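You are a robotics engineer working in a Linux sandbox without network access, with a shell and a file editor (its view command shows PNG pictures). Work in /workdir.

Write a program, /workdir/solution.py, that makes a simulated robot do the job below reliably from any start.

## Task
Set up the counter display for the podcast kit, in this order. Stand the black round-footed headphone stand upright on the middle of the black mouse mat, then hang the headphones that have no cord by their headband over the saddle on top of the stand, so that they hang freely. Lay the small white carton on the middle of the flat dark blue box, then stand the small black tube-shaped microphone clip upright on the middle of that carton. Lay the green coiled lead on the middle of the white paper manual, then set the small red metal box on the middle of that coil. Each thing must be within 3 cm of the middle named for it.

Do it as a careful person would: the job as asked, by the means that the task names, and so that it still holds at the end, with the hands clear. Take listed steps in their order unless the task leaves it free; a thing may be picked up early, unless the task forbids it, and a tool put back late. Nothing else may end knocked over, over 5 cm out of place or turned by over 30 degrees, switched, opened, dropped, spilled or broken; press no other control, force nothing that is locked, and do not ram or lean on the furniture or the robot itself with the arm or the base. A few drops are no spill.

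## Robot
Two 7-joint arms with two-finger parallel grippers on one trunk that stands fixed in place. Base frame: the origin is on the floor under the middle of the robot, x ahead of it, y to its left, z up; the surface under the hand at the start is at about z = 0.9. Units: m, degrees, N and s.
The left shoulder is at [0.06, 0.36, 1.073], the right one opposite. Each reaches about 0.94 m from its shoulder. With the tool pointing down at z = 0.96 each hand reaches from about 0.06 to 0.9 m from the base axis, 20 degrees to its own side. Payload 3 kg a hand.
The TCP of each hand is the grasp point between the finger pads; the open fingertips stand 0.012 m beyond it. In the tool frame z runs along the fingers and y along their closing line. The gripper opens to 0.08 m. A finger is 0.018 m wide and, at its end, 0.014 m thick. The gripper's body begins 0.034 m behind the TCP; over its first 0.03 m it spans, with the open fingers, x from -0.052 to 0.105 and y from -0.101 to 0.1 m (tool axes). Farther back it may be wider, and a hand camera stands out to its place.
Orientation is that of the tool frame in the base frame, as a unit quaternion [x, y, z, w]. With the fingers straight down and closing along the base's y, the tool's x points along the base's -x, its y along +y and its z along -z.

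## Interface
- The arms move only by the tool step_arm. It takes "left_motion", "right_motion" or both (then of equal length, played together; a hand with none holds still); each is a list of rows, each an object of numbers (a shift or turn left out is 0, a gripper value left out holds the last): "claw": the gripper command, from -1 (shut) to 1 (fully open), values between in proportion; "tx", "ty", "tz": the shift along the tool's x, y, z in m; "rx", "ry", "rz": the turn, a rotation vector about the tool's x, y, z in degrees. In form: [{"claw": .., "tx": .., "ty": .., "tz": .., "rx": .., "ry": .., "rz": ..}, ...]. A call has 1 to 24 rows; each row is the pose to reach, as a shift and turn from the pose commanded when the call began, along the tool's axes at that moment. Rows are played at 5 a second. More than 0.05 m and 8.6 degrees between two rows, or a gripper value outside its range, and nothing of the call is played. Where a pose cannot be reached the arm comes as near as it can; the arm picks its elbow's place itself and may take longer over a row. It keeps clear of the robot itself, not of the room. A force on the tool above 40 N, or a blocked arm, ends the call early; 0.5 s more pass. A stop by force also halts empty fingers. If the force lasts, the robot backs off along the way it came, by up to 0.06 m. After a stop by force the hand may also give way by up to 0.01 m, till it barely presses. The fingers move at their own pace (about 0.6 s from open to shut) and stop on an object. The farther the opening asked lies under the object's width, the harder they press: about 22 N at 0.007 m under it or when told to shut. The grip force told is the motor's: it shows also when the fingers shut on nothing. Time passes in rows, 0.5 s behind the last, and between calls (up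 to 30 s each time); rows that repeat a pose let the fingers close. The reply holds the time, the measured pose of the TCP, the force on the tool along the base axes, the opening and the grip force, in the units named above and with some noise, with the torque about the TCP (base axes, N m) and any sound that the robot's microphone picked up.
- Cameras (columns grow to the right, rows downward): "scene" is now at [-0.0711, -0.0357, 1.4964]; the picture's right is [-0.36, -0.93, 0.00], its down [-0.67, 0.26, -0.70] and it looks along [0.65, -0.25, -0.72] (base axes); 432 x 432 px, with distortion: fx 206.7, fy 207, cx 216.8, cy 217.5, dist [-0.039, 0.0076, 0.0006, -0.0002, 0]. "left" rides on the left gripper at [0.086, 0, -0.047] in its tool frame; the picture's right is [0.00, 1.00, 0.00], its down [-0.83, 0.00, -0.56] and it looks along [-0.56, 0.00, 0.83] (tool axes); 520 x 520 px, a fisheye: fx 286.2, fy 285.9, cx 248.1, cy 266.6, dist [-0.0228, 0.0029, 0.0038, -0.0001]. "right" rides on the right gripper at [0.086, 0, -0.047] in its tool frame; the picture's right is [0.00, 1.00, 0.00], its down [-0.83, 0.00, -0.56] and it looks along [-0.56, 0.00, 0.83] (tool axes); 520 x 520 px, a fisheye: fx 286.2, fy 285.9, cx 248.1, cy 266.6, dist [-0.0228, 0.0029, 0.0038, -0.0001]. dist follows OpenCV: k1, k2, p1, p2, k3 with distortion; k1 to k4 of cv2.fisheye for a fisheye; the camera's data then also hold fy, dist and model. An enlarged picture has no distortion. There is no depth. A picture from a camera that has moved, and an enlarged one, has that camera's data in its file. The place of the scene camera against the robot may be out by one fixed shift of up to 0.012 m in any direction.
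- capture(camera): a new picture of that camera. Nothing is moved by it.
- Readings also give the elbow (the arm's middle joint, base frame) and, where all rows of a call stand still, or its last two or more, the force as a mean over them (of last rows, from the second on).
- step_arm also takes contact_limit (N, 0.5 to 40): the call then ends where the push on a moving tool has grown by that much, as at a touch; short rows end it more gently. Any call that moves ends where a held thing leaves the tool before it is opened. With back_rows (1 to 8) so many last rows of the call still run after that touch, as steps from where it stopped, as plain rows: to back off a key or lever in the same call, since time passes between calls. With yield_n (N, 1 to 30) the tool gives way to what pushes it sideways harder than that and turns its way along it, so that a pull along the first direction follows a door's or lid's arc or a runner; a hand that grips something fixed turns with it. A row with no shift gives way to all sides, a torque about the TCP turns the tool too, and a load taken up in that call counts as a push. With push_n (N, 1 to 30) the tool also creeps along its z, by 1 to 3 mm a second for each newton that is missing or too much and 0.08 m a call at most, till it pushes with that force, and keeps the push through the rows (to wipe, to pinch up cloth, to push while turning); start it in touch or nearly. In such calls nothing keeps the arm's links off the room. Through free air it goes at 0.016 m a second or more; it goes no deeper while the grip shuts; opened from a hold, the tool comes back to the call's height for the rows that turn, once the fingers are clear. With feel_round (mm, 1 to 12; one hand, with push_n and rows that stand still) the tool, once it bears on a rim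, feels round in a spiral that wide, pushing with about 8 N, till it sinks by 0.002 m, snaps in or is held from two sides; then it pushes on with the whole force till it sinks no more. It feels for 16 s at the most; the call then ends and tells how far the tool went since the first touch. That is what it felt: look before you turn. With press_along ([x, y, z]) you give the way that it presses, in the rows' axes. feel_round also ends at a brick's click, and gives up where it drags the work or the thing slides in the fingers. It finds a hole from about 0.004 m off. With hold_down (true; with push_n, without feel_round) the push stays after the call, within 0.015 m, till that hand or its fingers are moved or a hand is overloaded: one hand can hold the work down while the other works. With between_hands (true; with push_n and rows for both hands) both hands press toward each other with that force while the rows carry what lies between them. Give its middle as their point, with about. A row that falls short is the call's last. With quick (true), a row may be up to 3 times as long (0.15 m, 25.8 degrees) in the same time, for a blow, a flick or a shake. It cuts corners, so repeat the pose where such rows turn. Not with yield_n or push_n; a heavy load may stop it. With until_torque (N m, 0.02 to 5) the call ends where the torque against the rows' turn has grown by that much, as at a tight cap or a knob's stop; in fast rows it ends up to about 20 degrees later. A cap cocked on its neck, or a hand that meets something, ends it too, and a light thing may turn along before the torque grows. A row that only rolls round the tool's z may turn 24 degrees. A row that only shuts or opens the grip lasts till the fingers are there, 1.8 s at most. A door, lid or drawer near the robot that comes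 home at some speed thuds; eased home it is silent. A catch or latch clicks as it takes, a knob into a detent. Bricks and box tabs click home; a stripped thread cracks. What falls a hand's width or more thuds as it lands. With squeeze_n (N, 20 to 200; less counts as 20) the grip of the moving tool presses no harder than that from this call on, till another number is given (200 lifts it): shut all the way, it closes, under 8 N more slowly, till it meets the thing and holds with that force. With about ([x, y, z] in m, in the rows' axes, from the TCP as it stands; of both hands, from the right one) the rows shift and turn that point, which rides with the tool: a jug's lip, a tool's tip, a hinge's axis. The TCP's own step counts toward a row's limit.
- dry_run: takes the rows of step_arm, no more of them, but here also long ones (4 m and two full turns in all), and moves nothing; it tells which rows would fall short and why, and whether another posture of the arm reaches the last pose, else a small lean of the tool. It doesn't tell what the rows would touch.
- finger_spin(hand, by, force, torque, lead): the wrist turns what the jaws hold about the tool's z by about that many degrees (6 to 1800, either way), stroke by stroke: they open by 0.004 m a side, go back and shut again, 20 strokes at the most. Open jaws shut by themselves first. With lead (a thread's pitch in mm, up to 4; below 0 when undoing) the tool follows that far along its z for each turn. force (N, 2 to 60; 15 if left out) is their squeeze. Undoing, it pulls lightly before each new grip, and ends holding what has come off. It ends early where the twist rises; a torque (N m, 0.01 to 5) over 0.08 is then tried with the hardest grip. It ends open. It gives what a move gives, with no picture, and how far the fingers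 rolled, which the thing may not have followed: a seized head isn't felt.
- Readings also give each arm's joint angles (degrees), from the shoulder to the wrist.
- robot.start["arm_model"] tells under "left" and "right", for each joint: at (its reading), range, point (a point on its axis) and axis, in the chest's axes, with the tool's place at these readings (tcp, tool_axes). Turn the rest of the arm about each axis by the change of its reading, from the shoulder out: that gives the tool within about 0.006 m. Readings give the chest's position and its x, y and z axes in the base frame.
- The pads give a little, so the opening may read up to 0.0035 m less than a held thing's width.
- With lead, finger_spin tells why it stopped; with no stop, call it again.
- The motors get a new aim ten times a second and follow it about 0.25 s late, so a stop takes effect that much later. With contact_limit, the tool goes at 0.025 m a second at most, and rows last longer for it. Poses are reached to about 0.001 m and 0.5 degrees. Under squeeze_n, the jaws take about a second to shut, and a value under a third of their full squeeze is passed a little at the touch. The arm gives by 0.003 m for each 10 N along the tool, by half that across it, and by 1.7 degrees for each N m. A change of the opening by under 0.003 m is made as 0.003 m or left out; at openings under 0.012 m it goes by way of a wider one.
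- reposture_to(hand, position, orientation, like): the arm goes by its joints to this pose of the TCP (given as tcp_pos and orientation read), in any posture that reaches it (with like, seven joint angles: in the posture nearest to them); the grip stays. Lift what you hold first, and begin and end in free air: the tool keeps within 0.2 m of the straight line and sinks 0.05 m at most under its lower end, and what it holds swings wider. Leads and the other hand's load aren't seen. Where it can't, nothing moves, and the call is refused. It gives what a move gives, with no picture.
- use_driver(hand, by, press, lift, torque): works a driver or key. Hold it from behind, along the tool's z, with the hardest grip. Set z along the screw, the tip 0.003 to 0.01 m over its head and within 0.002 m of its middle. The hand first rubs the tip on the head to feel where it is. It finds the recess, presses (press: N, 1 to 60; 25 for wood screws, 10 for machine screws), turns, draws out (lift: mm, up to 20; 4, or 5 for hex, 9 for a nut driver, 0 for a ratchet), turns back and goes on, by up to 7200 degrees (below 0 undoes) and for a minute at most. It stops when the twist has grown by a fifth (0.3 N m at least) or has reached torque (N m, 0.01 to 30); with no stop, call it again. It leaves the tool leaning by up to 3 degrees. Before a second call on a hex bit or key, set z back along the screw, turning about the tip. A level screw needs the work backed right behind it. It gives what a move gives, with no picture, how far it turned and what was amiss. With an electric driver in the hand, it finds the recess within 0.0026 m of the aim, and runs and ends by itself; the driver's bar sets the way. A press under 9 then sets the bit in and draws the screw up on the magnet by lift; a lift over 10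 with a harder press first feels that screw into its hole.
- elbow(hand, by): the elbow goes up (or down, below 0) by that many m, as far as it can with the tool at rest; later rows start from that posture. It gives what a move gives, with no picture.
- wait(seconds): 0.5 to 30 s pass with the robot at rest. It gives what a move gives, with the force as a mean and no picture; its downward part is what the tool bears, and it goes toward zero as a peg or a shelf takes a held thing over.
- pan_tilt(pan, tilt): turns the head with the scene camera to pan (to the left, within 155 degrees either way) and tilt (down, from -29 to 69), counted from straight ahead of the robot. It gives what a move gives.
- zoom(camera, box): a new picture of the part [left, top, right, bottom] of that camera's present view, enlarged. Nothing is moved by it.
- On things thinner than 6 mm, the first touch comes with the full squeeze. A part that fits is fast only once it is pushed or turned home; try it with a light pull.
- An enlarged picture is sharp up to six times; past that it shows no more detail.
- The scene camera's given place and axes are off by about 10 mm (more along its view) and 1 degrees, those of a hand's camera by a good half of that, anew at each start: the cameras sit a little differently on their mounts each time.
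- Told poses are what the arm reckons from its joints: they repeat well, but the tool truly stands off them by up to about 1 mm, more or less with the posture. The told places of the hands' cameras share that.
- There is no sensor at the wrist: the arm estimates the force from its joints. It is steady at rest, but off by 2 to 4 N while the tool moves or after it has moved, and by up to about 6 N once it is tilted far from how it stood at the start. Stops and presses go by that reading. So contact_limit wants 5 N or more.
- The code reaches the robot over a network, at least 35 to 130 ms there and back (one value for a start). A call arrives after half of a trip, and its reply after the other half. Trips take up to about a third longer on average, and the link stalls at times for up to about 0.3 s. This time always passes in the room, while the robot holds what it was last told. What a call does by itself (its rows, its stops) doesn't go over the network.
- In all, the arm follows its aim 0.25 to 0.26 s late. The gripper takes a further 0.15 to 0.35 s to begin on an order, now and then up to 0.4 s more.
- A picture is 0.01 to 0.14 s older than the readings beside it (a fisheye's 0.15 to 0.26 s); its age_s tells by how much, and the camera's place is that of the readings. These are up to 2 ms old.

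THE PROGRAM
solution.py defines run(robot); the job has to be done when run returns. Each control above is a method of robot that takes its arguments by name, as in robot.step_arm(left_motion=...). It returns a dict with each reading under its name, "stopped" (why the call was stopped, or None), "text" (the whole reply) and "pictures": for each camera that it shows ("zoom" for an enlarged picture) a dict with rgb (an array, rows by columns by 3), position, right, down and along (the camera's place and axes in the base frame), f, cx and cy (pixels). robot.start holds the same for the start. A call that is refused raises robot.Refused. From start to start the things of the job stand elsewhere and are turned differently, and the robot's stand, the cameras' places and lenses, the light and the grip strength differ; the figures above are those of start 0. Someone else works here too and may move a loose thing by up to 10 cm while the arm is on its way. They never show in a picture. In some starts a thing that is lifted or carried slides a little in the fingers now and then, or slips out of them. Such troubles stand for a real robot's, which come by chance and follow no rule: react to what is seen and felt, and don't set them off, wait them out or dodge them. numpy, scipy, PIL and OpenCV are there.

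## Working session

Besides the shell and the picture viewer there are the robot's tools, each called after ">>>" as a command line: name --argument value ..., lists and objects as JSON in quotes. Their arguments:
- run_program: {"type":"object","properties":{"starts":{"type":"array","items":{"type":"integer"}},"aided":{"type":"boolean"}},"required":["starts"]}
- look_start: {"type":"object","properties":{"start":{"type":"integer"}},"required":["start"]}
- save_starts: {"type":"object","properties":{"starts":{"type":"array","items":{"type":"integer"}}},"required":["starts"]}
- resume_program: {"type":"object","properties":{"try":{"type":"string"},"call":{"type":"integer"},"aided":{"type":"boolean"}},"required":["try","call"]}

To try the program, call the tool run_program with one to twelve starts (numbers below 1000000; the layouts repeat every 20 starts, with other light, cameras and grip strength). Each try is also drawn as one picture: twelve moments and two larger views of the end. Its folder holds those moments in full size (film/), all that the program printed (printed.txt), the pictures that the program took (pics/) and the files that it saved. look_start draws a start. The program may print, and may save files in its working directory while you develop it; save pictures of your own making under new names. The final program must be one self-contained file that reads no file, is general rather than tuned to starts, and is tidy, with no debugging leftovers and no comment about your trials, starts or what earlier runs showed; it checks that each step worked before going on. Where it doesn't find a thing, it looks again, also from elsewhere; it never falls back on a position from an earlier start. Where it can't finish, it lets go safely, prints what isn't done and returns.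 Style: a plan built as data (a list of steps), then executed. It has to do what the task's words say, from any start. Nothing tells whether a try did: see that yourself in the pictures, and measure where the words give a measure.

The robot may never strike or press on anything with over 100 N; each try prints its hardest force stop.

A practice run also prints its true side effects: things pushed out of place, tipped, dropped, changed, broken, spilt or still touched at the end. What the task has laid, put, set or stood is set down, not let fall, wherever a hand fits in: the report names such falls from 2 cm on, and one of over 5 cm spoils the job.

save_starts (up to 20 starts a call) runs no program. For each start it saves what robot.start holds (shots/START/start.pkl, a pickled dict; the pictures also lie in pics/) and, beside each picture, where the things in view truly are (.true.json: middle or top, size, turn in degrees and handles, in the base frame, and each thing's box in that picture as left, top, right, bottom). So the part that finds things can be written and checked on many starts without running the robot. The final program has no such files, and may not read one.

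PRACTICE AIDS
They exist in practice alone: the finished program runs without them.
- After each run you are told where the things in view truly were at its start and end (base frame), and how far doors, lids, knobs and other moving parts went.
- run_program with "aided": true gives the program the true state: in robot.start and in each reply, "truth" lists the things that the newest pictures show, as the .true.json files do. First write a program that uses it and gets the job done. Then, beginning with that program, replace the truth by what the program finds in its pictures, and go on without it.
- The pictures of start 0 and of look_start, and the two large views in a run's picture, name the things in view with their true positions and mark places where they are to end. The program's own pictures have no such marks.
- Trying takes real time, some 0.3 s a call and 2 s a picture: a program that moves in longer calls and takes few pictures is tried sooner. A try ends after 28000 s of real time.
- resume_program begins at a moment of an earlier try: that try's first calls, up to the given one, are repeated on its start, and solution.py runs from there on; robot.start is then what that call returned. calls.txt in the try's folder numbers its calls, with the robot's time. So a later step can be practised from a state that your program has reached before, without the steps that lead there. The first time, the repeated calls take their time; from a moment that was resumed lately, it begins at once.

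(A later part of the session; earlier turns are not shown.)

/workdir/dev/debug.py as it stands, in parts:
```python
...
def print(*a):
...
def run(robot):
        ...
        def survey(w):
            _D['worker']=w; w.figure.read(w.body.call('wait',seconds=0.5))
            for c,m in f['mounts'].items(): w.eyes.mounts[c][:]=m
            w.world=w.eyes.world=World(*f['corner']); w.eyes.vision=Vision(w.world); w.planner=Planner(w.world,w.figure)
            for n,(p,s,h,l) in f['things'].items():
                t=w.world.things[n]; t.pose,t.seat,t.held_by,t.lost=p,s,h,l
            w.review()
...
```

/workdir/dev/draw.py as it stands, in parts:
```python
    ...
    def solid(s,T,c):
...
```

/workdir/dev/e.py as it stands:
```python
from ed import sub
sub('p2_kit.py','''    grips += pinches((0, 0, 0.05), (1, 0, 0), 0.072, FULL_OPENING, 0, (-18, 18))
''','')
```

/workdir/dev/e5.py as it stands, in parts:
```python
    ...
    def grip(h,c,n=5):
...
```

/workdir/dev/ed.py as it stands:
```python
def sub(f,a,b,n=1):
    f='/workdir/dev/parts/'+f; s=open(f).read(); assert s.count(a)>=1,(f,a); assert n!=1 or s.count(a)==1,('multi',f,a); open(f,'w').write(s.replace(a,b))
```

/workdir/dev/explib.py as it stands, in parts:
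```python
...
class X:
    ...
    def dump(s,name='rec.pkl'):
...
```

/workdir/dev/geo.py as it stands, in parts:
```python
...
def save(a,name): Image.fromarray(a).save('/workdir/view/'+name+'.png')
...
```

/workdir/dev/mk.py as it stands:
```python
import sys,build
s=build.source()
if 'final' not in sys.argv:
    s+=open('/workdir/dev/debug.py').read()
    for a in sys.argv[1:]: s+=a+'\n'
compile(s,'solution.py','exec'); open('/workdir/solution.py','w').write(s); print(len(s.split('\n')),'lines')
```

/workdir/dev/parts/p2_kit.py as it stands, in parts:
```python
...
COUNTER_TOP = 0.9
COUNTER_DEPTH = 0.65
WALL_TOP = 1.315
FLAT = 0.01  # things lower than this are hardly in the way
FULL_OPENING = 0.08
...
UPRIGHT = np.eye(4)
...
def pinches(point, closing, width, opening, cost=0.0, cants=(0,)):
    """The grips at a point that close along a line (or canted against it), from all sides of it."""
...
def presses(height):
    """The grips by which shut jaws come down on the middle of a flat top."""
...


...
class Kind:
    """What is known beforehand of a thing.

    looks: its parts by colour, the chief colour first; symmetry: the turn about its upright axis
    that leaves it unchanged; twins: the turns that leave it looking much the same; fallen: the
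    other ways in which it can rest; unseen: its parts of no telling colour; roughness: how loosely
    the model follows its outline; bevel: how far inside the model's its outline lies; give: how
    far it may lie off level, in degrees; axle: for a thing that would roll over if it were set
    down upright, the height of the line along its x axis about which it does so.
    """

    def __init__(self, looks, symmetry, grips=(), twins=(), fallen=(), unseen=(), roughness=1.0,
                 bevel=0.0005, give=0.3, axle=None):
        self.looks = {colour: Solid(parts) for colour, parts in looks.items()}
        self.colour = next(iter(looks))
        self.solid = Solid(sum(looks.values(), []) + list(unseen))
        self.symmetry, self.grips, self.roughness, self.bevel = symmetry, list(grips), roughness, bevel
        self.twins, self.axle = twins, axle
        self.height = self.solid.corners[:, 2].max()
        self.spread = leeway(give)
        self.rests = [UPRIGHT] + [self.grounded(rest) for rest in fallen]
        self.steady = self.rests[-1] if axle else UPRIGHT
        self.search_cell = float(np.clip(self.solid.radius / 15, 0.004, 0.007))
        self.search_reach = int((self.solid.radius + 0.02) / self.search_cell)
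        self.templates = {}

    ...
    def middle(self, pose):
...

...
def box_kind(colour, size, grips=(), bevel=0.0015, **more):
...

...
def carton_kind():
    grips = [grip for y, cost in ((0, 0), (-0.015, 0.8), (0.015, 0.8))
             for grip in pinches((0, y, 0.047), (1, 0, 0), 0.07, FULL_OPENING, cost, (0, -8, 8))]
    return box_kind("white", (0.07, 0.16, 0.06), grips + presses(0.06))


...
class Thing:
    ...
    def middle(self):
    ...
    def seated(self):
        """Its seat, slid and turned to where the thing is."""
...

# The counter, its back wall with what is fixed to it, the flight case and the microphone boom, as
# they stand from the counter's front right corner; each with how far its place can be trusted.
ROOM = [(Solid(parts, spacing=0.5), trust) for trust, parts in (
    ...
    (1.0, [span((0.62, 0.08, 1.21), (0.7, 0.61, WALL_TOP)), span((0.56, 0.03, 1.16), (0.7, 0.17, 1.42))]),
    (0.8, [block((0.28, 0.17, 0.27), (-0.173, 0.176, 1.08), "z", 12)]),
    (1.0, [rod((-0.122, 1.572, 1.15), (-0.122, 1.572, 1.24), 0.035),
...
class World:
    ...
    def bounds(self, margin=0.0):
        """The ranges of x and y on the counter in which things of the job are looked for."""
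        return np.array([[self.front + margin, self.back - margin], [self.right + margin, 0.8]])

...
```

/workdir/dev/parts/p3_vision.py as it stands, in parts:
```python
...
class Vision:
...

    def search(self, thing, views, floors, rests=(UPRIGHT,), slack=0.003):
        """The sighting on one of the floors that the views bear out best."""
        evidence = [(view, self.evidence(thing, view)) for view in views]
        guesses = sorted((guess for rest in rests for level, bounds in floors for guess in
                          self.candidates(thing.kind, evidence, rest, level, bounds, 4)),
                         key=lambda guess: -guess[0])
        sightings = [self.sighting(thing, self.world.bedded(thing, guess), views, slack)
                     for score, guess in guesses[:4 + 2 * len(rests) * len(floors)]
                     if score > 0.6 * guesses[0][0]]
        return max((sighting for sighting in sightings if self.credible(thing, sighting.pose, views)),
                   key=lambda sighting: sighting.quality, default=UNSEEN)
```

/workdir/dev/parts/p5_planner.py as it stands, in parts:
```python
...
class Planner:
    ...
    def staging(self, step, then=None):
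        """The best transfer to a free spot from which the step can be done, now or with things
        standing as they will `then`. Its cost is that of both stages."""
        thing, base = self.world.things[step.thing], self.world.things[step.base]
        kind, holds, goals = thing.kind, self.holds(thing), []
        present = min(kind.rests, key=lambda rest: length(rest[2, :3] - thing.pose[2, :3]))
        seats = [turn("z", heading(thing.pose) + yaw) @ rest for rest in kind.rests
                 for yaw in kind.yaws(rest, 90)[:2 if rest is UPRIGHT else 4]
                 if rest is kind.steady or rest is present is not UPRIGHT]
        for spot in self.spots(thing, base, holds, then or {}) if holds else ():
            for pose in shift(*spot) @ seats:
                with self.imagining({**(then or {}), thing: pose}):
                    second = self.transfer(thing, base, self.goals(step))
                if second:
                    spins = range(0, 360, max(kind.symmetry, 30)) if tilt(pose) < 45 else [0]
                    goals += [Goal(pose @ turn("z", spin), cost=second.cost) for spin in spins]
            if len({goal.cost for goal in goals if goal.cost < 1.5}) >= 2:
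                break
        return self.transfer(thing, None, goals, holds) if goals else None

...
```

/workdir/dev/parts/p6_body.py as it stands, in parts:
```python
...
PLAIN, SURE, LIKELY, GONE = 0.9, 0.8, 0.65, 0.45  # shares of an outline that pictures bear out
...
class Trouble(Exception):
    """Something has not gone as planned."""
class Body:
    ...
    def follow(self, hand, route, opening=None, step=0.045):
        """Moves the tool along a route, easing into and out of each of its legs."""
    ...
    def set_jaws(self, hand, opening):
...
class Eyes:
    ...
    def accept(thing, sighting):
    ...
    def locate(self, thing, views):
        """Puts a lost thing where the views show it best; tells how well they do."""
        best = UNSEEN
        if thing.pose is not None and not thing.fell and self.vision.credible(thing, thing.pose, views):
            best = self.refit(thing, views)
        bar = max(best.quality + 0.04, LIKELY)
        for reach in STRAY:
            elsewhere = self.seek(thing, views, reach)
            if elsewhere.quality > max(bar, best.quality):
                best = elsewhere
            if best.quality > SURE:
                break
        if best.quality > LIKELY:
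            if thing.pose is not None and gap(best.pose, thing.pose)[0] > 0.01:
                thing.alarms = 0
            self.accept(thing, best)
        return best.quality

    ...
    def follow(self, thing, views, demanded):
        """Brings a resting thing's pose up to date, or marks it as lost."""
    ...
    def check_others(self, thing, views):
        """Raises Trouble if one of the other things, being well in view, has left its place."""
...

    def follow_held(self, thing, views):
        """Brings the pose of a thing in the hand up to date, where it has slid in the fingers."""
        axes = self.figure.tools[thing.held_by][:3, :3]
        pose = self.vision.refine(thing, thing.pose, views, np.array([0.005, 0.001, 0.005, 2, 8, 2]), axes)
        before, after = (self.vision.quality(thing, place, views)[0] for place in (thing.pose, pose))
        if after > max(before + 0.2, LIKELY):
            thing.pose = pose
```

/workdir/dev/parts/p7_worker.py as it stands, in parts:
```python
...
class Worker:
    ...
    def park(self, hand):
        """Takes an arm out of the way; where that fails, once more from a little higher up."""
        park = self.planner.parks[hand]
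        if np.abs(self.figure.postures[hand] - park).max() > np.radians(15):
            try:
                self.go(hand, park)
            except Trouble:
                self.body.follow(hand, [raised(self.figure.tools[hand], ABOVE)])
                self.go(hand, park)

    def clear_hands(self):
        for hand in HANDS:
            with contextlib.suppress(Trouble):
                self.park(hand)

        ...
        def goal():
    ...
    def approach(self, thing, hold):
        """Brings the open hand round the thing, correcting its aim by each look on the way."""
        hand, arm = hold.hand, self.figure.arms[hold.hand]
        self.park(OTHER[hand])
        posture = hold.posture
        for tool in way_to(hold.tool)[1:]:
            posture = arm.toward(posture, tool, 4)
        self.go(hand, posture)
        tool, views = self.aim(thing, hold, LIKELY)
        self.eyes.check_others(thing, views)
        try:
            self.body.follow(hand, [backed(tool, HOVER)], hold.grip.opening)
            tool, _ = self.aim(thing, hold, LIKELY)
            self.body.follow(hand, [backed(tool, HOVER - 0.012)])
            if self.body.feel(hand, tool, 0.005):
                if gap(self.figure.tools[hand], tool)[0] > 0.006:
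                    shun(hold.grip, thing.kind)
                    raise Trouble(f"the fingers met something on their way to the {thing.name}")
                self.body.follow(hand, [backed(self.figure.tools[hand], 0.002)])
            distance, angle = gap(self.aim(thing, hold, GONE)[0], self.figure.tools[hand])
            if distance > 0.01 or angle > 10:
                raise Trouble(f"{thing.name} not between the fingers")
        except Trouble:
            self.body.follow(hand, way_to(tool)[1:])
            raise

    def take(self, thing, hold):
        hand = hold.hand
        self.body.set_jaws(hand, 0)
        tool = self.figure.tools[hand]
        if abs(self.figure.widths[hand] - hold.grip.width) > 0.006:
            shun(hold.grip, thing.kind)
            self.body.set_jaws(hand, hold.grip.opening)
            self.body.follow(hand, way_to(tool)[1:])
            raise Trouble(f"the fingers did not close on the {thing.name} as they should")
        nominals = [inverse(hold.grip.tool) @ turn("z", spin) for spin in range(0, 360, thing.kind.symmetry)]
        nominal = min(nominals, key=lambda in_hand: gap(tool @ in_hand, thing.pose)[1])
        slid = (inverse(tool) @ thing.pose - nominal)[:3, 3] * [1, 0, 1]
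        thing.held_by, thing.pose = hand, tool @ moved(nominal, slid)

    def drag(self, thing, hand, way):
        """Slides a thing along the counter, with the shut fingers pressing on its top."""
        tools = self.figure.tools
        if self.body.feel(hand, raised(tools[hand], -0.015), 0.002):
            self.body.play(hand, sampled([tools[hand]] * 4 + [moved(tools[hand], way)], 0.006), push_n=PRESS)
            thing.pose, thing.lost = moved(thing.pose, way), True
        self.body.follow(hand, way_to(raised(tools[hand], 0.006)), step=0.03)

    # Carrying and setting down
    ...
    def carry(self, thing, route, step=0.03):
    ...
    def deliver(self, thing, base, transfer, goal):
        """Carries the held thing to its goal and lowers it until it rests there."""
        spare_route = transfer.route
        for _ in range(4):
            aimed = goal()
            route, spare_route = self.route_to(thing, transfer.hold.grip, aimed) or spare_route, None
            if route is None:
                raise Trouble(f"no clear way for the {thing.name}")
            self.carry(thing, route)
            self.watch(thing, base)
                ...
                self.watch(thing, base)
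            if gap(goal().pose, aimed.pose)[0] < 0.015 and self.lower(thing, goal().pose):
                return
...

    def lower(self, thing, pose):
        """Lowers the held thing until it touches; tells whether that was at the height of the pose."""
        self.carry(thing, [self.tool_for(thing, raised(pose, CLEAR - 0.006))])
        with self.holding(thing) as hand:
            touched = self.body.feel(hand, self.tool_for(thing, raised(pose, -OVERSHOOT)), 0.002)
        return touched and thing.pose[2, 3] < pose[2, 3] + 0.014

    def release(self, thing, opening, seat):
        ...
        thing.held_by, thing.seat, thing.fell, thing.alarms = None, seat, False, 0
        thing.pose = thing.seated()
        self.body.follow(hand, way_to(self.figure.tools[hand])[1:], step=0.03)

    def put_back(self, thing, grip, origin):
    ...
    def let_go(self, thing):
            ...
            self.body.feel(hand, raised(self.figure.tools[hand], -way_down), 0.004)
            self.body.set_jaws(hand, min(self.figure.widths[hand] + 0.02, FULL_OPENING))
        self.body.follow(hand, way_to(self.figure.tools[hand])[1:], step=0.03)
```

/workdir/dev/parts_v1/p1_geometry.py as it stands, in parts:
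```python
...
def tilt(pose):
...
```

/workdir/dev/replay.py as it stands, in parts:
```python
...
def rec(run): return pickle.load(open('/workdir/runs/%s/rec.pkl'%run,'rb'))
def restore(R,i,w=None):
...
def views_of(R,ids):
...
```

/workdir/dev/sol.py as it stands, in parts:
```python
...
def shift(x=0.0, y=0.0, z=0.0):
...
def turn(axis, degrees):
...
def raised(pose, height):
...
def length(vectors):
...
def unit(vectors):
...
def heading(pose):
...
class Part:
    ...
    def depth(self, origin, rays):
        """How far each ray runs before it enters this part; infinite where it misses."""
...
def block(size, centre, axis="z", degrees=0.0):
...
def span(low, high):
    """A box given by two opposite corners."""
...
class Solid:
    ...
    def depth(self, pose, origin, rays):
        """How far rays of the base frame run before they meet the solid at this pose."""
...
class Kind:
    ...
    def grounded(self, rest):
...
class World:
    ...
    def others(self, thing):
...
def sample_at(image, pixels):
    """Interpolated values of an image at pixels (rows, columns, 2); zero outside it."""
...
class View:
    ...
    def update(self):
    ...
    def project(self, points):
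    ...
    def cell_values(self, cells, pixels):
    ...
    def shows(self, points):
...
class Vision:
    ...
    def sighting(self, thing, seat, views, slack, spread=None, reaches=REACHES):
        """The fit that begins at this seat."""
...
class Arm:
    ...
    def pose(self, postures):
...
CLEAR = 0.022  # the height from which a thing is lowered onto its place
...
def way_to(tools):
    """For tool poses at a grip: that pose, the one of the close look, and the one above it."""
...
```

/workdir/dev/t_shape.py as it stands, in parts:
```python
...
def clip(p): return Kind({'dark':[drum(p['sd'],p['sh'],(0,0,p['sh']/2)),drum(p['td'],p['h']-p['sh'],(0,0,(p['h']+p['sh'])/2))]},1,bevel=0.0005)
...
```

View /workdir/view/a.png

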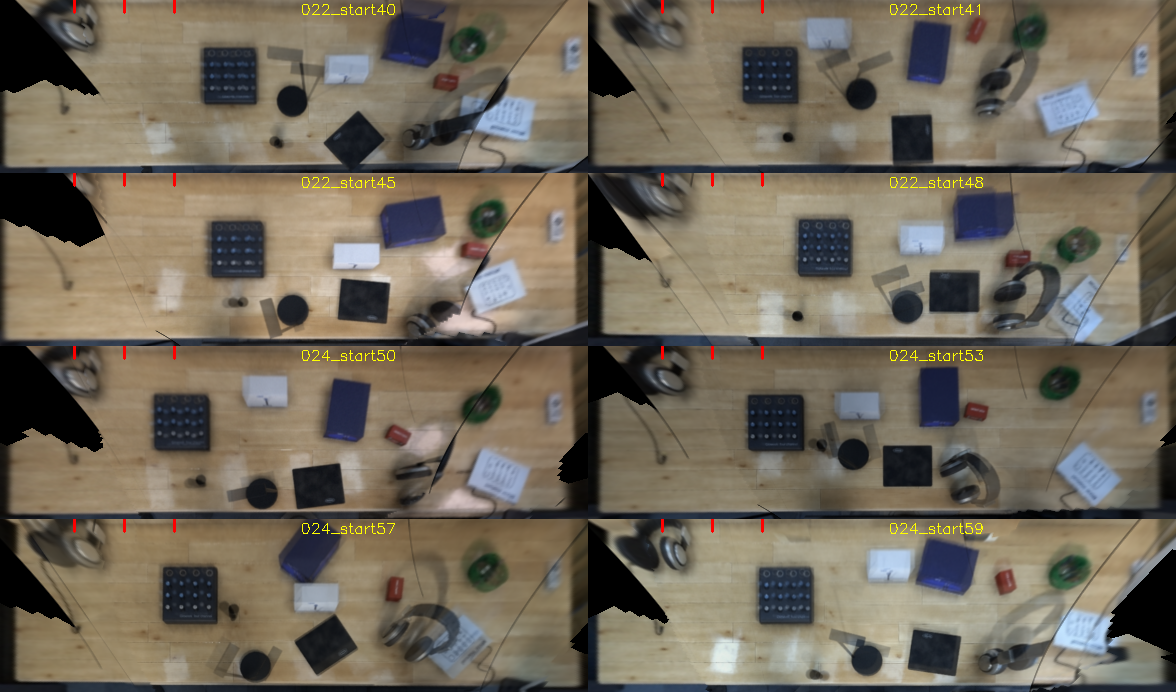

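```bash
cd /workdir/dev; python - <<'E'
from ed import sub
sub('p6_body.py','''        if after > max(before + 0.2, LIKELY):
            thing.pose = pose''','''        if after > max(before + 0.2, LIKELY) and thing.kind.middle(pose)[2] < thing.middle()[2] + 0.003:
            thing.pose = pose''')
sub('p6_body.py','''where it has slid in the fingers."""''','''where it has slid down in the fingers."""''')
sub('p6_body.py','''bar = max(best.quality + 0.04, LIKELY)''','''bar = max(best.quality + 0.1, LIKELY)''')
sub('p2_kit.py','''# The counter, its back wall with what is fixed to it, the flight case and the microphone boom, as
# they stand from the counter's front right corner; each with how far its place can be trusted.''',
'''# The counter, its back wall with what is fixed to it, the remote control and the corded headphones
# at its two ends, the flight case and the microphone boom, as they stand from the counter's front
# right corner; each with how far its place can be trusted.''')
sub('p2_kit.py','''    (0.8, [block((0.28''','''    (1.0, [span((0.35, 0.03, COUNTER_TOP), (0.53, 0.12, 0.93))]),
    (1.0, [span((0.38, 1.88, COUNTER_TOP), (0.62, 2.12, 1.11))]),
    (0.8, [block((0.28''')
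sub('p2_kit.py','''        return np.array([[self.front + margin, self.back - margin], [self.right + margin, 0.8]])''',
'''        return np.array([[self.front, self.back], [self.right, self.right + WORK_LENGTH]]) + [margin, -margin]''')
sub('p2_kit.py','''COUNTER_DEPTH = 0.65
''','''COUNTER_DEPTH = 0.65
WORK_LENGTH = 1.85  # of the counter, from its right end
''')
sub('p7_worker.py','''    def clear_hands(self):''','''    def withdraw(self, hand):
        """Draws the fingers back and up, as far as the arm reaches."""
        with contextlib.suppress(Trouble):
            self.body.follow(hand, way_to(self.figure.tools[hand])[1:], step=0.03)

    def clear_hands(self):''')
sub('p7_worker.py','''        except Trouble:
            self.body.follow(hand, way_to(tool)[1:])
            raise
''','''        except Trouble:
            self.withdraw(hand)
            raise
''')
sub('p7_worker.py','''            self.body.set_jaws(hand, hold.grip.opening)
            self.body.follow(hand, way_to(tool)[1:])
''','''            self.body.set_jaws(hand, hold.grip.opening)
            self.withdraw(hand)
''')
sub('p7_worker.py','''        self.body.follow(hand, way_to(raised(tools[hand], 0.006)), step=0.03)
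''','''        self.withdraw(hand)
''')
sub('p7_worker.py','''        thing.pose = thing.seated()
        self.body.follow(hand, way_to(self.figure.tools[hand])[1:], step=0.03)
''','''        thing.pose = thing.seated()
        self.withdraw(hand)
''')
sub('p7_worker.py','''FULL_OPENING))
        self.body.follow(hand, way_to(self.figure.tools[hand])[1:], step=0.03)
''','''FULL_OPENING))
        self.withdraw(hand)
''')
sub('p7_worker.py','''        for _ in range(4):
            aimed''','''        for highest in (0.014, 0.014, CLEAR, CLEAR):
            aimed''')
sub('p7_worker.py','''self.lower(thing, goal().pose):''','''self.lower(thing, goal().pose, highest):''')
sub('p7_worker.py','''    def lower(self, thing, pose):
        """Lowers the held thing until it touches; tells whether that was at the height of the pose."""''',
'''    def lower(self, thing, pose, highest):
        """Lowers the held thing until it touches; tells whether it did, at most this high over the pose."""''')
sub('p7_worker.py','''pose[2, 3] + 0.014''','''pose[2, 3] + highest''')
E
grep -n "way_to(tool)\|withdraw" parts/p7_worker.py
```

```text
100:    def withdraw(self, hand):
227:            self.withdraw(hand)
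237:            self.withdraw(hand)
250:        self.withdraw(hand)
325:        self.withdraw(hand)
344:        self.withdraw(hand)
```

```bash
cd /workdir/dev; python - <<'E'
from ed import sub
sub('p7_worker.py','''        except Trouble:
            self.withdraw(hand)
            raise
''','''        except Trouble:
            self.body.follow(hand, way_to(tool)[1:])
            raise
''')
E
cat > t_ink.py <<'E'
from replay import *
import glob,sys
def spots(z):
    p=[(s*0.035,y,zz) for s in(-1,1) for y in np.linspace(-0.068,0.068,18) for zz in z]
    n=[(s,0,0) for s in(-1,1) for y in range(18) for zz in z]
    return np.array(p,float),np.array(n,float)
def ink(w,t,pose,vs,z):
    p,n=spots(z); q=p*[1,1,-1]+[0,0,0.06]
    P,Q,N=carry(pose,p),carry(pose,q),n@pose[:3,:3].T
    num=den=0
    for v in vs:
        rays=unit(P-v.position); face=np.clip(-(rays*N).sum(1)-0.3,0,1)*v.shows(P)*v.shows(Q)
        for o in w.world.others(t): face*=o.kind.solid.depth(o.pose,v.position,rays)>length(P-v.position)
        a,b=(sample_at(v.image,v.project(X)[None])[0,:,0]+10 for X in (P,Q))
        num+=(face*np.log(b/a)).sum(); den+=face.sum()
    return num/(den+10)
rows=[]
for run in sorted(glob.glob('/workdir/runs/02[0-4]*/rec.pkl')):
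    run=run.split('/')[3]; R=rec(run); fr=R['frames']; cnt=0
    for i in range(5,len(fr)-2):
        if [f['camera'] for f in fr[i:i+3]]!=['left','right','scene'] or fr[i]['n']+2!=fr[i+2]['n']: continue
        truth={}
        for f in fr[i:i+3]: truth.update(f['truth'])
        e=truth.get('microphone carton')
        if e is None or e['centre'][2]>0.94 or 3<e['tilt']<85: continue
        cnt+=1
        if cnt not in(1,2,4) and e['tilt']<45: continue
        w,vs=views_of(R,[i,i+1,i+2]); t=w.world.things['carton']
        if t.pose is None or length(t.middle()-e['centre'])>0.02: continue
        out=[]
        for roll in (0,90,180,270):
            seat=shift(*t.middle()[:2],0.9)@turn('z',heading(t.pose))@t.kind.grounded(turn('y',roll))
            s=w.eyes.vision.sighting(t,seat,vs,0.001)
            out.append((s.quality,ink(w,t,s.pose,vs,(0.004,0.007,0.01))))
        rows.append((run,i,e['tilt'],out))
import pickle; pickle.dump(rows,open('/tmp/ink.pkl','wb'))
for side in (0,1):
    r=[x for x in rows if (x[2]>45)==side]; a=np.array([x[3] for x in r]); print('side' if side else 'upright',len(r))
    for k in range(4): print(' roll',90*k,'q',np.percentile(a[:,k,0],[0,10,50,90,100]).round(2),'ink',np.percentile(a[:,k,1],[0,10,50,90,100]).round(2))
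E
python t_ink.py
```

```text
upright 58
 roll 0 q [0.88 0.93 0.98 0.98 0.99] ink [-0.11  0.06  0.18  0.22  0.26]
 roll 90 q [0.86 0.91 0.97 0.98 0.98] ink [-0.09 -0.06 -0.02 -0.01  0.1 ]
 roll 180 q [0.88 0.93 0.98 0.98 0.99] ink [-0.72 -0.36 -0.21 -0.17  0.1 ]
 roll 270 q [0.86 0.91 0.97 0.98 0.98] ink [-0.1  -0.01  0.02  0.06  0.08]
side 19
 roll 0 q [0.96 0.96 0.97 0.97 0.97] ink [0.05 0.07 0.09 0.09 0.1 ]
 roll 90 q [0.97 0.98 0.98 0.98 0.98] ink [0.03 0.04 0.05 0.05 0.05]
 roll 180 q [0.96 0.96 0.97 0.97 0.97] ink [-0.1  -0.1  -0.09 -0.08 -0.06]
 roll 270 q [0.97 0.98 0.98 0.98 0.98] ink [-0.06 -0.05 -0.05 -0.04 -0.03]
```

```bash
cd /workdir/dev; cat > t_ink.py <<'E'
from replay import *
import glob,sys
def test(w,t,v):
    seat=t.seated()@t.kind.grounded(turn('y',90))
    s=w.eyes.vision.sighting(t,seat,[v],0.003)
    face=np.stack(np.meshgrid([-0.035],np.arange(-0.07,0.07,0.001),np.arange(0.002,0.059,0.001)),-1)[:,0]
    px=v.project(carry(s.pose,face.reshape(-1,3)).reshape(face.shape))
    shade=sample_at(v.image,px)[...,0]
    ink=(shade<0.8*cv2.morphologyEx(shade,cv2.MORPH_CLOSE,np.ones((15,15))))&(v.cell_values(v.clear,px)>0.5)
    foot=(s.pose[:3,2]*(face[ink][:,2].mean()-0.03))[:2]*1000 if ink.any() else None
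    return ink[:,6:-6].mean(),foot,np.dstack([shade,shade,np.where(ink,255,shade)]).astype(np.uint8)
rows=[]
for run in sorted(glob.glob('/workdir/runs/0[12]*/log.txt')):
    run=run.split('/')[3]
    if run<'017': continue
    R=rec(run); fr=R['frames']
    for i in range(5,len(fr)):
        f=fr[i]; e=f['truth'].get('microphone carton'); c=f['camera']
        if c=='scene' or e is None or 3<e['tilt']<85 or e['centre'][2]>0.94 or f['things']['carton'][2] or f['things']['carton'][0] is None: continue
        d=f['tools'][c][:3,3]-e['centre']
        if not(length(d[:2])<0.06 and 0.11<d[2]<0.17): continue
        w,v=restore(R,i); t=w.world.things['carton']
        if length(t.middle()-e['centre'])>0.015: continue
        w.eyes.follow(t,[v],LIKELY)
        rows.append((run,i,e['tilt'],*test(w,t,v)))
up=sorted([r for r in rows if r[2]<45],key=lambda r:-r[3]); print(len(up),[(r[0],r[1],round(r[3],3)) for r in up[:5]])
sd=[r for r in rows if r[2]>45]
for r in sd: print(r[:2],round(r[3],3),np.round(r[4],1))
save(cv2.resize(np.hstack([r[5] for r in up[:5]+sd]),None,fx=2,fy=2),'a')
E
python t_ink.py
```

```text
57 [('017_start17', 30, np.float64(0.024)), ('024_start54', 20, np.float64(0.016)), ('024_start56', 21, np.float64(0.013)), ('017_start3', 23, np.float64(0.012)), ('017_start14', 27, np.float64(0.011))]
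('021_start30', 55) 0.061 [  0.9 -10.9]
('021_start30', 61) 0.062 [  1.  -10.6]
('021_start30', 67) 0.06 [  0.9 -10.7]
('021_start30', 73) 0.063 [  0.9 -11.3]
('021_start30', 79) 0.063 [  0.9 -10.4]
('021_start30', 85) 0.066 [ 0.9 -9.9]
('021_start30', 91) 0.06 [  1.  -11.1]
('021_start30', 97) 0.063 [  0.9 -10.9]
```

View /workdir/view/a.png

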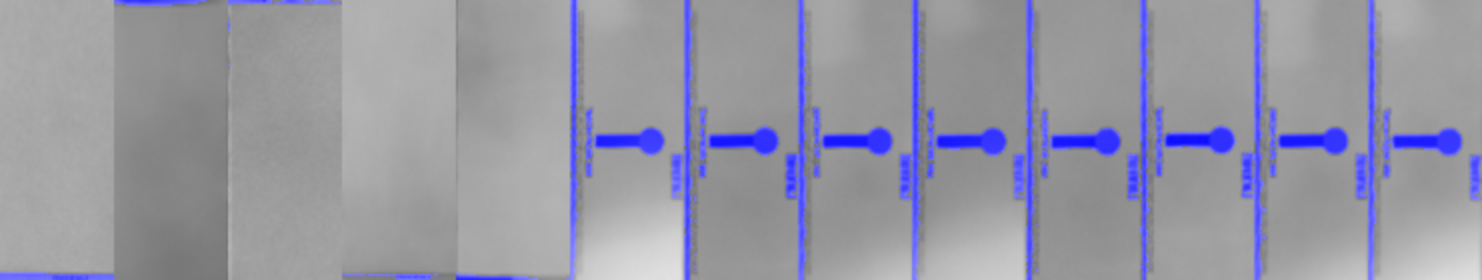

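```bash
cd /workdir/dev; grep -n "def heading" -A6 parts/p1_geometry.py; grep -n "def carry" -A5 parts/p1_geometry.py; python - <<'E'
from ed import sub
sub('p2_kit.py','''    return box_kind("white", (0.07, 0.16, 0.06), grips + presses(0.06))''',
'''    for y in (-0.062, 0.062):
        grips += pinches((0, y, 0.044), (1, 0, 0), 0.07, FULL_OPENING, 2.5)
        grips += [grip for x in (-0.019, 0.019) for grip in pinches((x, y, 0.03), (0, 0, 1), 0.06, 0.076)]
    return box_kind("white", (0.07, 0.16, 0.06), grips + presses(0.06), fallen=[turn("x", 90)], printed=True)''')
sub('p2_kit.py','''    down upright, the height of the line along its x axis about which it does so.
''','''    down upright, the height of the line along its x axis about which it does so; printed: it is a
    box with a plain top, whose sides bear print that is densest along their lower edge.
''')
sub('p2_kit.py','give=0.3, axle=None):','give=0.3, axle=None, printed=False):')
sub('p2_kit.py','self.twins, self.axle = twins, axle','self.twins, self.axle, self.printed = twins, axle, printed')
sub('p3_vision.py','''    def search(self, thing, views, floors''','''    def on_side(self, thing, view):
        """The sighting of a printed box as lying on its side, if a close view shows print on top."""
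        kind = thing.kind
        seats = [thing.seated() @ turn("z", yaw) @ kind.grounded(turn("y", 90)) for yaw in (0, 180)]
        sightings = [self.sighting(thing, seat, [view], 0.003) for seat in seats]
        heights = np.arange(0.002, kind.height - 0.001, 0.001)
        face = np.stack(np.meshgrid([-kind.solid.half[0]], np.arange(-0.05, 0.05, 0.001), heights), -1)[:, 0]
        pixels = view.project(carry(sightings[0].pose, face))
        shade = sample_at(view.image, pixels)[..., 0]
        ink = shade < 0.8 * cv2.morphologyEx(shade, cv2.MORPH_CLOSE, np.ones((15, 15)))
        ink &= view.cell_values(view.clear, pixels) > 0.5
        if ink[:, 6:-6].mean() < 0.04:
            return None
        return sightings[int(face[ink][:, 2].mean() > kind.height / 2)]

    def search(self, thing, views, floors''')
sub('p6_body.py','''    def follow_held(self''','''    def check_top(self, thing, view):
        """Raises Trouble if a box that fell, and seems to lie as it did, shows its side on top."""
        if thing.fell and thing.kind.printed and tilt(thing.pose) < 10:
            sighting = self.vision.on_side(thing, view)
            if sighting:
                self.accept(thing, sighting)
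                raise Trouble(f"{thing.name} lying on its side")

    def follow_held(self''')
sub('p7_worker.py','''        self.eyes.check_others(thing, views)
''','''        self.eyes.check_top(thing, views[0])
        self.eyes.check_others(thing, views)
''')
sub('p5_planner.py','''        present = min(kind.rests, key=lambda rest: length(rest[2, :3] - thing.pose[2, :3]))
''','')
sub('p5_planner.py','''if rest is kind.steady or rest is present is not UPRIGHT]''','''if rest is kind.steady or min(tilt(rest), tilt(thing.pose)) > 45]''')
sub('p5_planner.py','''spins = range(0, 360, max(kind.symmetry, 30)) if tilt(pose) < 45 else [0]''','''spins = range(0, 360, max(kind.symmetry, 30 if tilt(pose) < 45 else 180))''')
E
cat t_drop.py; grep -n "def check_top" -B1 parts/p6_body.py >/dev/null; python - <<'E'
import sys; sys.path.insert(0,'/workdir/dev')
from replay import *
R=rec('021_start30'); print([(i,f['n']) for i,f in enumerate(R['frames']) if f['n'] in range(79,92)])
E
grep -n "" ../runs/021_start30/calls.txt | sed -n 80,88p | cut -c1-100
```

```text
93:def heading(pose):
94-    return np.degrees(np.arctan2(pose[1, 0], pose[0, 0]))
95-
96-
97-def tilt(pose):
98-    return np.degrees(np.arccos(np.clip(pose[2, 2], -1, 1)))
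99-
56:def carry(pose, points):
57-    """Points (n, 3) taken through one pose or through an array of poses."""
58-    return points @ np.swapaxes(pose[..., :3, :3], -1, -2) + pose[..., None, :3, 3]
59-
60-
61-def length(vectors):
# offline: random drop poses, is there a plan?
from t_plan import *
name=sys.argv[1]; rng=np.random.default_rng(int(sys.argv[2])); k=[s.thing for s in PLAN].index(name); st=PLAN[k]
for i in map(int,sys.argv[3:]):
    W=world_of(i); P=Planner(W,Figure(load(i))); th,ba=W.things[st.thing],W.things[st.base]
    for j in range(k): W.things[PLAN[j].thing].pose=P.goals(PLAN[j],PLAN[j+1:])[0].pose
    a,b=th.pose[:2,3].copy(),ba.pose[:2,3]; line=''
    for _ in range(3):
        while True:
            xy=a+(b-a)*rng.uniform(0,.8)**1.5+rng.normal(0,.06,2)
            th.pose=shift(*xy,.9)@turn('z',rng.uniform(0,360))@th.kind.rests[-1]
            if xy[0]>W.front+.04 and P.surroundings('left',th).gaps(th.kind.solid,raised(th.pose,.001)[None])[0]>0.002: break
        t0=time.time(); p0=th.pose; line+=' | %.2f,%.2f,%d'%(*xy,heading(p0))
        goals=P.goals(st,PLAN[k+1:]); T=P.transfer(th,ba,goals); c=T.cost-goals[0].cost if T else np.inf
        R=P.staging(st) if c>EASY else None
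        if R and R.cost+(1 if tilt(R.goal.pose)<45 else 3)<c: line+=' RELAY(%.1f) %s t%d'%(c,desc(R),tilt(R.goal.pose))
        elif T: line+=' '+desc(T)
        else: line+=' NONE!! holds %d'%len(P.holds(th))
        line+=' %.0fs'%(time.time()-t0)
    print(i,line,flush=True)
[(31, 85), (32, 86), (33, 87), (34, 88), (35, 89), (36, 90), (37, 91)]
80:80 182.0 s step_arm
81:81 183.0 s step_arm
82:82 185.0 s step_arm
83:83 187.2 s step_arm
84:84 190.4 s reposture_to
85:85 190.4 s capture
86:86 190.6 s capture
87:87 190.7 s capture
88:88 192.9 s capture
```

```bash
cd /workdir/dev; sed -e 's/@th.kind.rests\[-1\]/@th.kind.grounded(turn("y",90))/' -e 's/range(3)/range(2)/' t_drop.py > t_side.py; (python t_side.py carton 1 0 2 4 6 8 > /tmp/m1.txt 2>&1 &  python t_side.py carton 2 11 13 15 17 19 > /tmp/m2.txt 2>&1; wait); cat /tmp/m1.txt /tmp/m2.txt
sed -i 's/t.pose,t.seat,t.held_by,t.lost=p,s,h,l$/t.pose,t.seat,t.held_by,t.lost=p,s,h,l; t.fell=l/' debug.py; python mk.py "_RESUME=('021_start30',33)" "_ONLY=['carton','clip']"
```

```text
0  | 0.71,-0.21,-18 RELAY(inf) r 0.4/6.9 l14 h8 t90 4s | 0.67,-0.23,147 RELAY(inf) r 0.2/6.1 l14 h3 t90 3s
2  | 0.63,-0.00,-166 NONE!! holds 95 4s | 0.59,0.02,163 NONE!! holds 52 10s
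4  | 0.56,0.13,94 NONE!! holds 109 2s | 0.56,0.12,-6 RELAY(inf) l 0.2/6.4 l14 h3 t90 3s
6  | 0.65,0.19,-135 RELAY(inf) l 0.1/5.7 l14 h3 t90 4s | 0.56,0.02,-129 RELAY(inf) r 0.2/5.5 l14 h3 t90 5s
8  | 0.72,-0.05,53 RELAY(inf) l 2.3/8.6 l14 h10 t90 13s | 0.70,-0.06,-52 NONE!! holds 16 11s
11  | 0.69,0.12,33 RELAY(inf) l 0.7/7.9 l30 h17 t90 10s | 0.80,0.05,19 RELAY(inf) l 0.6/10.8 l30 h17 t90 8s
13  | 0.59,0.27,54 RELAY(inf) l 0.8/13.2 l14 h17 t90 8s | 0.58,0.21,-132 RELAY(inf) l 0.1/9.7 l14 h17 t90 7s
15  | 0.73,0.11,-80 RELAY(inf) r 0.3/7.2 l0 h3 t90 3s | 0.77,0.22,-110 RELAY(inf) l 0.7/12.4 l30 h17 t90 9s
17  | 0.64,0.02,7 RELAY(inf) r 1.0/8.3 l14 h13 t90 21s | 0.68,-0.05,175 RELAY(inf) r 0.3/6.8 l14 h8 t90 19s
19  | 0.73,-0.06,-89 RELAY(inf) r 0.8/7.9 l30 h17 t90 3s | 0.83,-0.07,15 RELAY(inf) l 5.5/16.3 l30 h3 t90 4s
2254 lines
```

>>> resume_program --try "021_start30" --call 87 --aided true

```text
start 30: the program ran to its end; ended at 348 s after 99 calls; force stops 0; side effects: none; picture: runs/025_start30/film.png
truly, at the start (base frame, m): headphone stand middle [0.393, 0.185, 1.011], turned -169.0 degrees; mouse mat middle [0.423, -0.04, 0.901], turned 97.0 degrees; spare headphones middle [0.413, -0.382, 1.004], turned 8.0 degrees; headphone stand saddle top [0.393, 0.185, 1.121], turned -169.0 degrees; microphone carton middle [0.778, 0.163, 0.93], turned 0.0 degrees; adapter box middle [0.708, -0.142, 0.925], turned -99.0 degrees; microphone clip middle [0.431, 0.419, 0.935], turned 42.0 degrees; coiled lead middle [0.731, -0.689, 0.915], turned 32.0 degrees; manual middle [0.45, -0.755, 0.907], turned 67.0 degrees; direct box middle [0.621, -0.354, 0.912], turned -117.0 degrees
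truly, at the end (base frame, m): headphone stand middle [0.423, -0.04, 1.014], turned 37.0 degrees; mouse mat middle [0.423, -0.04, 0.901], turned 97.0 degrees; spare headphones middle [0.437, -0.058, 1.032], turned -140.0 degrees; headphone stand saddle top [0.423, -0.041, 1.124], turned 37.0 degrees; microphone carton middle [0.71, -0.142, 0.98], turned 81.0 degrees; adapter box middle [0.708, -0.142, 0.925], turned -98.0 degrees; microphone clip middle [0.71, -0.141, 1.045], turned 28.0 degrees; coiled lead middle [0.731, -0.689, 0.915], turned 32.0 degrees; manual middle [0.45, -0.755, 0.907], turned 67.0 degrees; direct box middle [0.622, -0.354, 0.912], turned -117.0 degrees; boom forearm middle [0.199, 0.595, 1.275], turned to -0.0 degrees (shut -40.0, open 60.0); rear case latch middle [0.22, -0.826, 1.174], turned to -0.0 degrees (shut 0.0, open 80.0)
truly, parts that move: channel four level knob turns from 0 (shut) to 270 (open) degrees: 110 at the start, 110 to 110 on the way, 110 at the end; channel four bass knob turns from 0 (shut) to 270 (open) degrees: 70 at the start, 70 to 70 on the way, 70 at the end; channel three level knob turns from 0 (shut) to 270 (open) degrees: 160 at the start, 160 to 160 on the way, 160 at the end; channel four treble knob turns from 0 (shut) to 270 (open) degrees: 135 at the start, 135 to 135 on the way, 135 at the end; channel three bass knob turns from 0 (shut) to 270 (open) degrees: 110 at the start, 110 to 110 on the way, 110 at the end; channel two level knob turns from 0 (shut) to 270 (open) degrees: 135 at the start, 135 to 135 on the way, 135 at the end; channel four input slides from 0 (shut) to 0 (open) mm: -0 at the start, -0 to -0 on the way, -0 at the end; channel three input slides from 0 (shut) to 0 (open)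 mm: -0 at the start, -0 to -0 on the way, -0 at the end
lay the carton on the blue box: carton lying on its side
```

```bash
cd /workdir/dev; ./odd 025_start30 | tail -40; ls /workdir/runs | tail -5; ls; wc -l parts/*
```

```text
== 025_start30
#4 LOCATE carton q 0.97 v 3 at [0.733 0.03 0.931] y96 t0 ERR 5 1 -4 a5 (tilt 90)
#6 PRINT lay the carton on the blue box: carton lying on its side
#10 CHOOSE carton -> counter left cost 0.2/0.6 lean 15 h -1
#23 CHOOSE carton -> counter right cost 0.0/12.1 lean 0 h 13
#42 CHOOSE carton -> counter right cost 3.2/4.8 lean 29 h 3
#72 held carton q 0.92 n 54 moved 5 mm 1 at [ 0.711 -0.143 0.999] y-98 t0 ERR 0 1 -2 a1 (tilt 1)
{left 38} {right 39} {scene 40} #99 REVIEWED 1 1
024_start56
024_start57
024_start58
024_start59
025_start30
build.py
col.py
common.py
debug.py
draw.py
e.py
e1.py
e2.py
e3.py
e4.py
e5.py
ed.py
explib.py
geo.py
kin.py
last_full.py
lg
mk.py
montage.py
mounts12.pkl
odd
parts
parts_v1
replay.py
shape0.py
show.py
sm
sol.py
t.py
t1.py
t_arm.py
t_ax.py
t_b.py
t_bias.py
t_close.py
t_coil.py
t_drop.py
t_edge.py
t_fall.py
t_find.py
t_h.py
t_ink.py
t_move.py
t_move2.py
t_oth.py
t_pad.py
t_plan.py
t_q.py
t_r.py
t_shape.py
t_side.py
x_coil.py
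   216 parts/p1_geometry.py
   308 parts/p2_kit.py
   395 parts/p3_vision.py
   158 parts/p4_arm.py
   462 parts/p5_planner.py
   215 parts/p6_body.py
   345 parts/p7_worker.py
    26 parts/p8_plan.py
  2125 total
```

```bash
cd /workdir/dev; cat t_plan.py; cat mk.py; cat odd; cat sm; cat lg
```

```text
from common import *
S=build.module('p8')
from sol import *
CORNER={0:(.272,-1.072),1:(.272,-.972),2:(.222,-1.022),3:(.322,-.972),4:(.172,-.972),5:(.222,-1.022),6:(.272,-.972),7:(.222,-1.022),8:(.322,-.972),9:(.222,-1.022),10:(.322,-1.072),11:(.272,-.972),12:(.272,-.972),13:(.222,-.972),14:(.272,-1.072),15:(.272,-.972),16:(.272,-.972),17:(.322,-1.022),18:(.272,-.972),19:(.272,-1.172)}
MIX=[1.37,1.56,1.42,1.48,1.49,1.35,1.39,1.35,1.36,1.47,1.57,1.42,1.47,1.53,1.55,1.53,1.37,1.56,1.4,1.4]
def world_of(i):
    W=World(*CORNER[i%20]); t=truth(i)
    for n in NAMES: W.things[n].pose=true_pose(S,t,n)
    for th in W.things.values(): th.lost=False
    W.things['mixer'].pose=shift(W.front+.355,W.right+MIX[i%20],.9)
    return W

def desc(T): return '%s %.1f/%.1f l%d h%d'%(T.hold.hand[0],T.hold.cost,T.cost,180-tilt(T.hold.tool),100*(T.route[-4][2,3]-T.hold.tool[2,3])+.5)+('R' if len(T.route)>4 else '')
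def simulate(W,F):
    P=Planner(W,F); line=''; ok=True
    for k,st in enumerate(PLAN):
        th,ba=W.things[st.thing],W.things[st.base]; t0=time.time(); line+=' | '+st.thing[:4]
        for _ in range(2):
            e=P.early_move(PLAN[k:]) if k<3 else None
            if not e: break
            line+=' EARLY %s %s'%(e[0].name,desc(e[1])); e[0].pose=e[1].goal.pose
        t1=time.time()
        goals=P.goals(st,PLAN[k+1:]); T=P.transfer(th,ba,goals); c=T.cost-goals[0].cost if T else np.inf
        if c>EASY:
            R=P.staging(st)
            if R and R.cost+(1 if tilt(R.goal.pose)<45 else 3)<c:
                line+=' RELAY(%.1f) %s'%(c,desc(R)); th.pose=R.goal.pose
                goals=P.goals(st,PLAN[k+1:]); T=P.transfer(th,ba,goals)
        if T is None: line+=' NONE!!'; th.pose=goals[0].pose; ok=False
        else: line+=' '+desc(T); th.pose=T.goal.pose
        line+=' %.0f+%.0fs'%(t1-t0,time.time()-t1)
    return ok,line
if __name__=='__main__':
  for i in [int(a) for a in sys.argv[1:]] or range(20):
    print(i,simulate(world_of(i),Figure(load(i)))[1],flush=True)
import sys,build
s=build.source()
if 'final' not in sys.argv:
    s+=open('/workdir/dev/debug.py').read()
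    for a in sys.argv[1:]: s+=a+'\n'
compile(s,'solution.py','exec'); open('/workdir/solution.py','w').write(s); print(len(s.split('\n')),'lines')
#!/bin/bash
# odd RUN... : only unusual lines
for r in "$@"; do echo "== $r"; /workdir/dev/lg $r 0 9999 | sed -E 's/\{[a-z]+ [0-9]+\} //g' | grep -E 'CHOOSE.*(counter|cost [0-9.]+/([4-9]|[1-9][0-9])\.)|LOST|LOCATE|PRINT [^d]|DROP|passed its|blocked|lowered False|held .* moved [1-9]|thud|follow.*ERR (-?[0-9]{2,} |-?[0-9]+ -?[0-9]{2,} )' | grep -v 'seek' | cut -c1-130; /workdir/dev/lg $r 0 9999 | grep REVIEWED | tail -1; done
#!/bin/bash
# sm RUN... : key lines
for r in "$@"; do echo "== $r"; /workdir/dev/lg $r 0 9999 | sed -E 's/\{[a-z]+ [0-9]+\} //g' | grep -E 'CHOOSE|LOST|LOCATE|PRINT [^d]|DROP|left the tool|passed its|lowered False|held .* moved [1-9]|q 0\.[0-7]' | grep -v 'seek' | cut -c1-150; /workdir/dev/lg $r 0 9999 | grep REVIEWED | tail -1; done
#!/bin/bash
# lg RUN from to : compact log between call numbers
awk -v a=$2 -v b=$3 '{match($0,/#[0-9]+/); n=substr($0,RSTART+1,RLENGTH-1)+0; if(n>=a && n<=b) print}' /workdir/runs/$1/log.txt | sed -E 's/^\[ *[0-9.]+ (#[0-9]+)\]/\1/; s/ +/ /g; s/; the command.*//; s/ [0-9.]+s$//; s/stopped in row ([0-9]+) \((left|right) hand\): /STOP\1 /; s/the force on the tool changed.*/touch/; s/step_arm/step/; s/reposture_to/repo/' | awk '/capture/{printf "{%s %s} ",$3,$5; next} {print}' | cut -c1-200
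```

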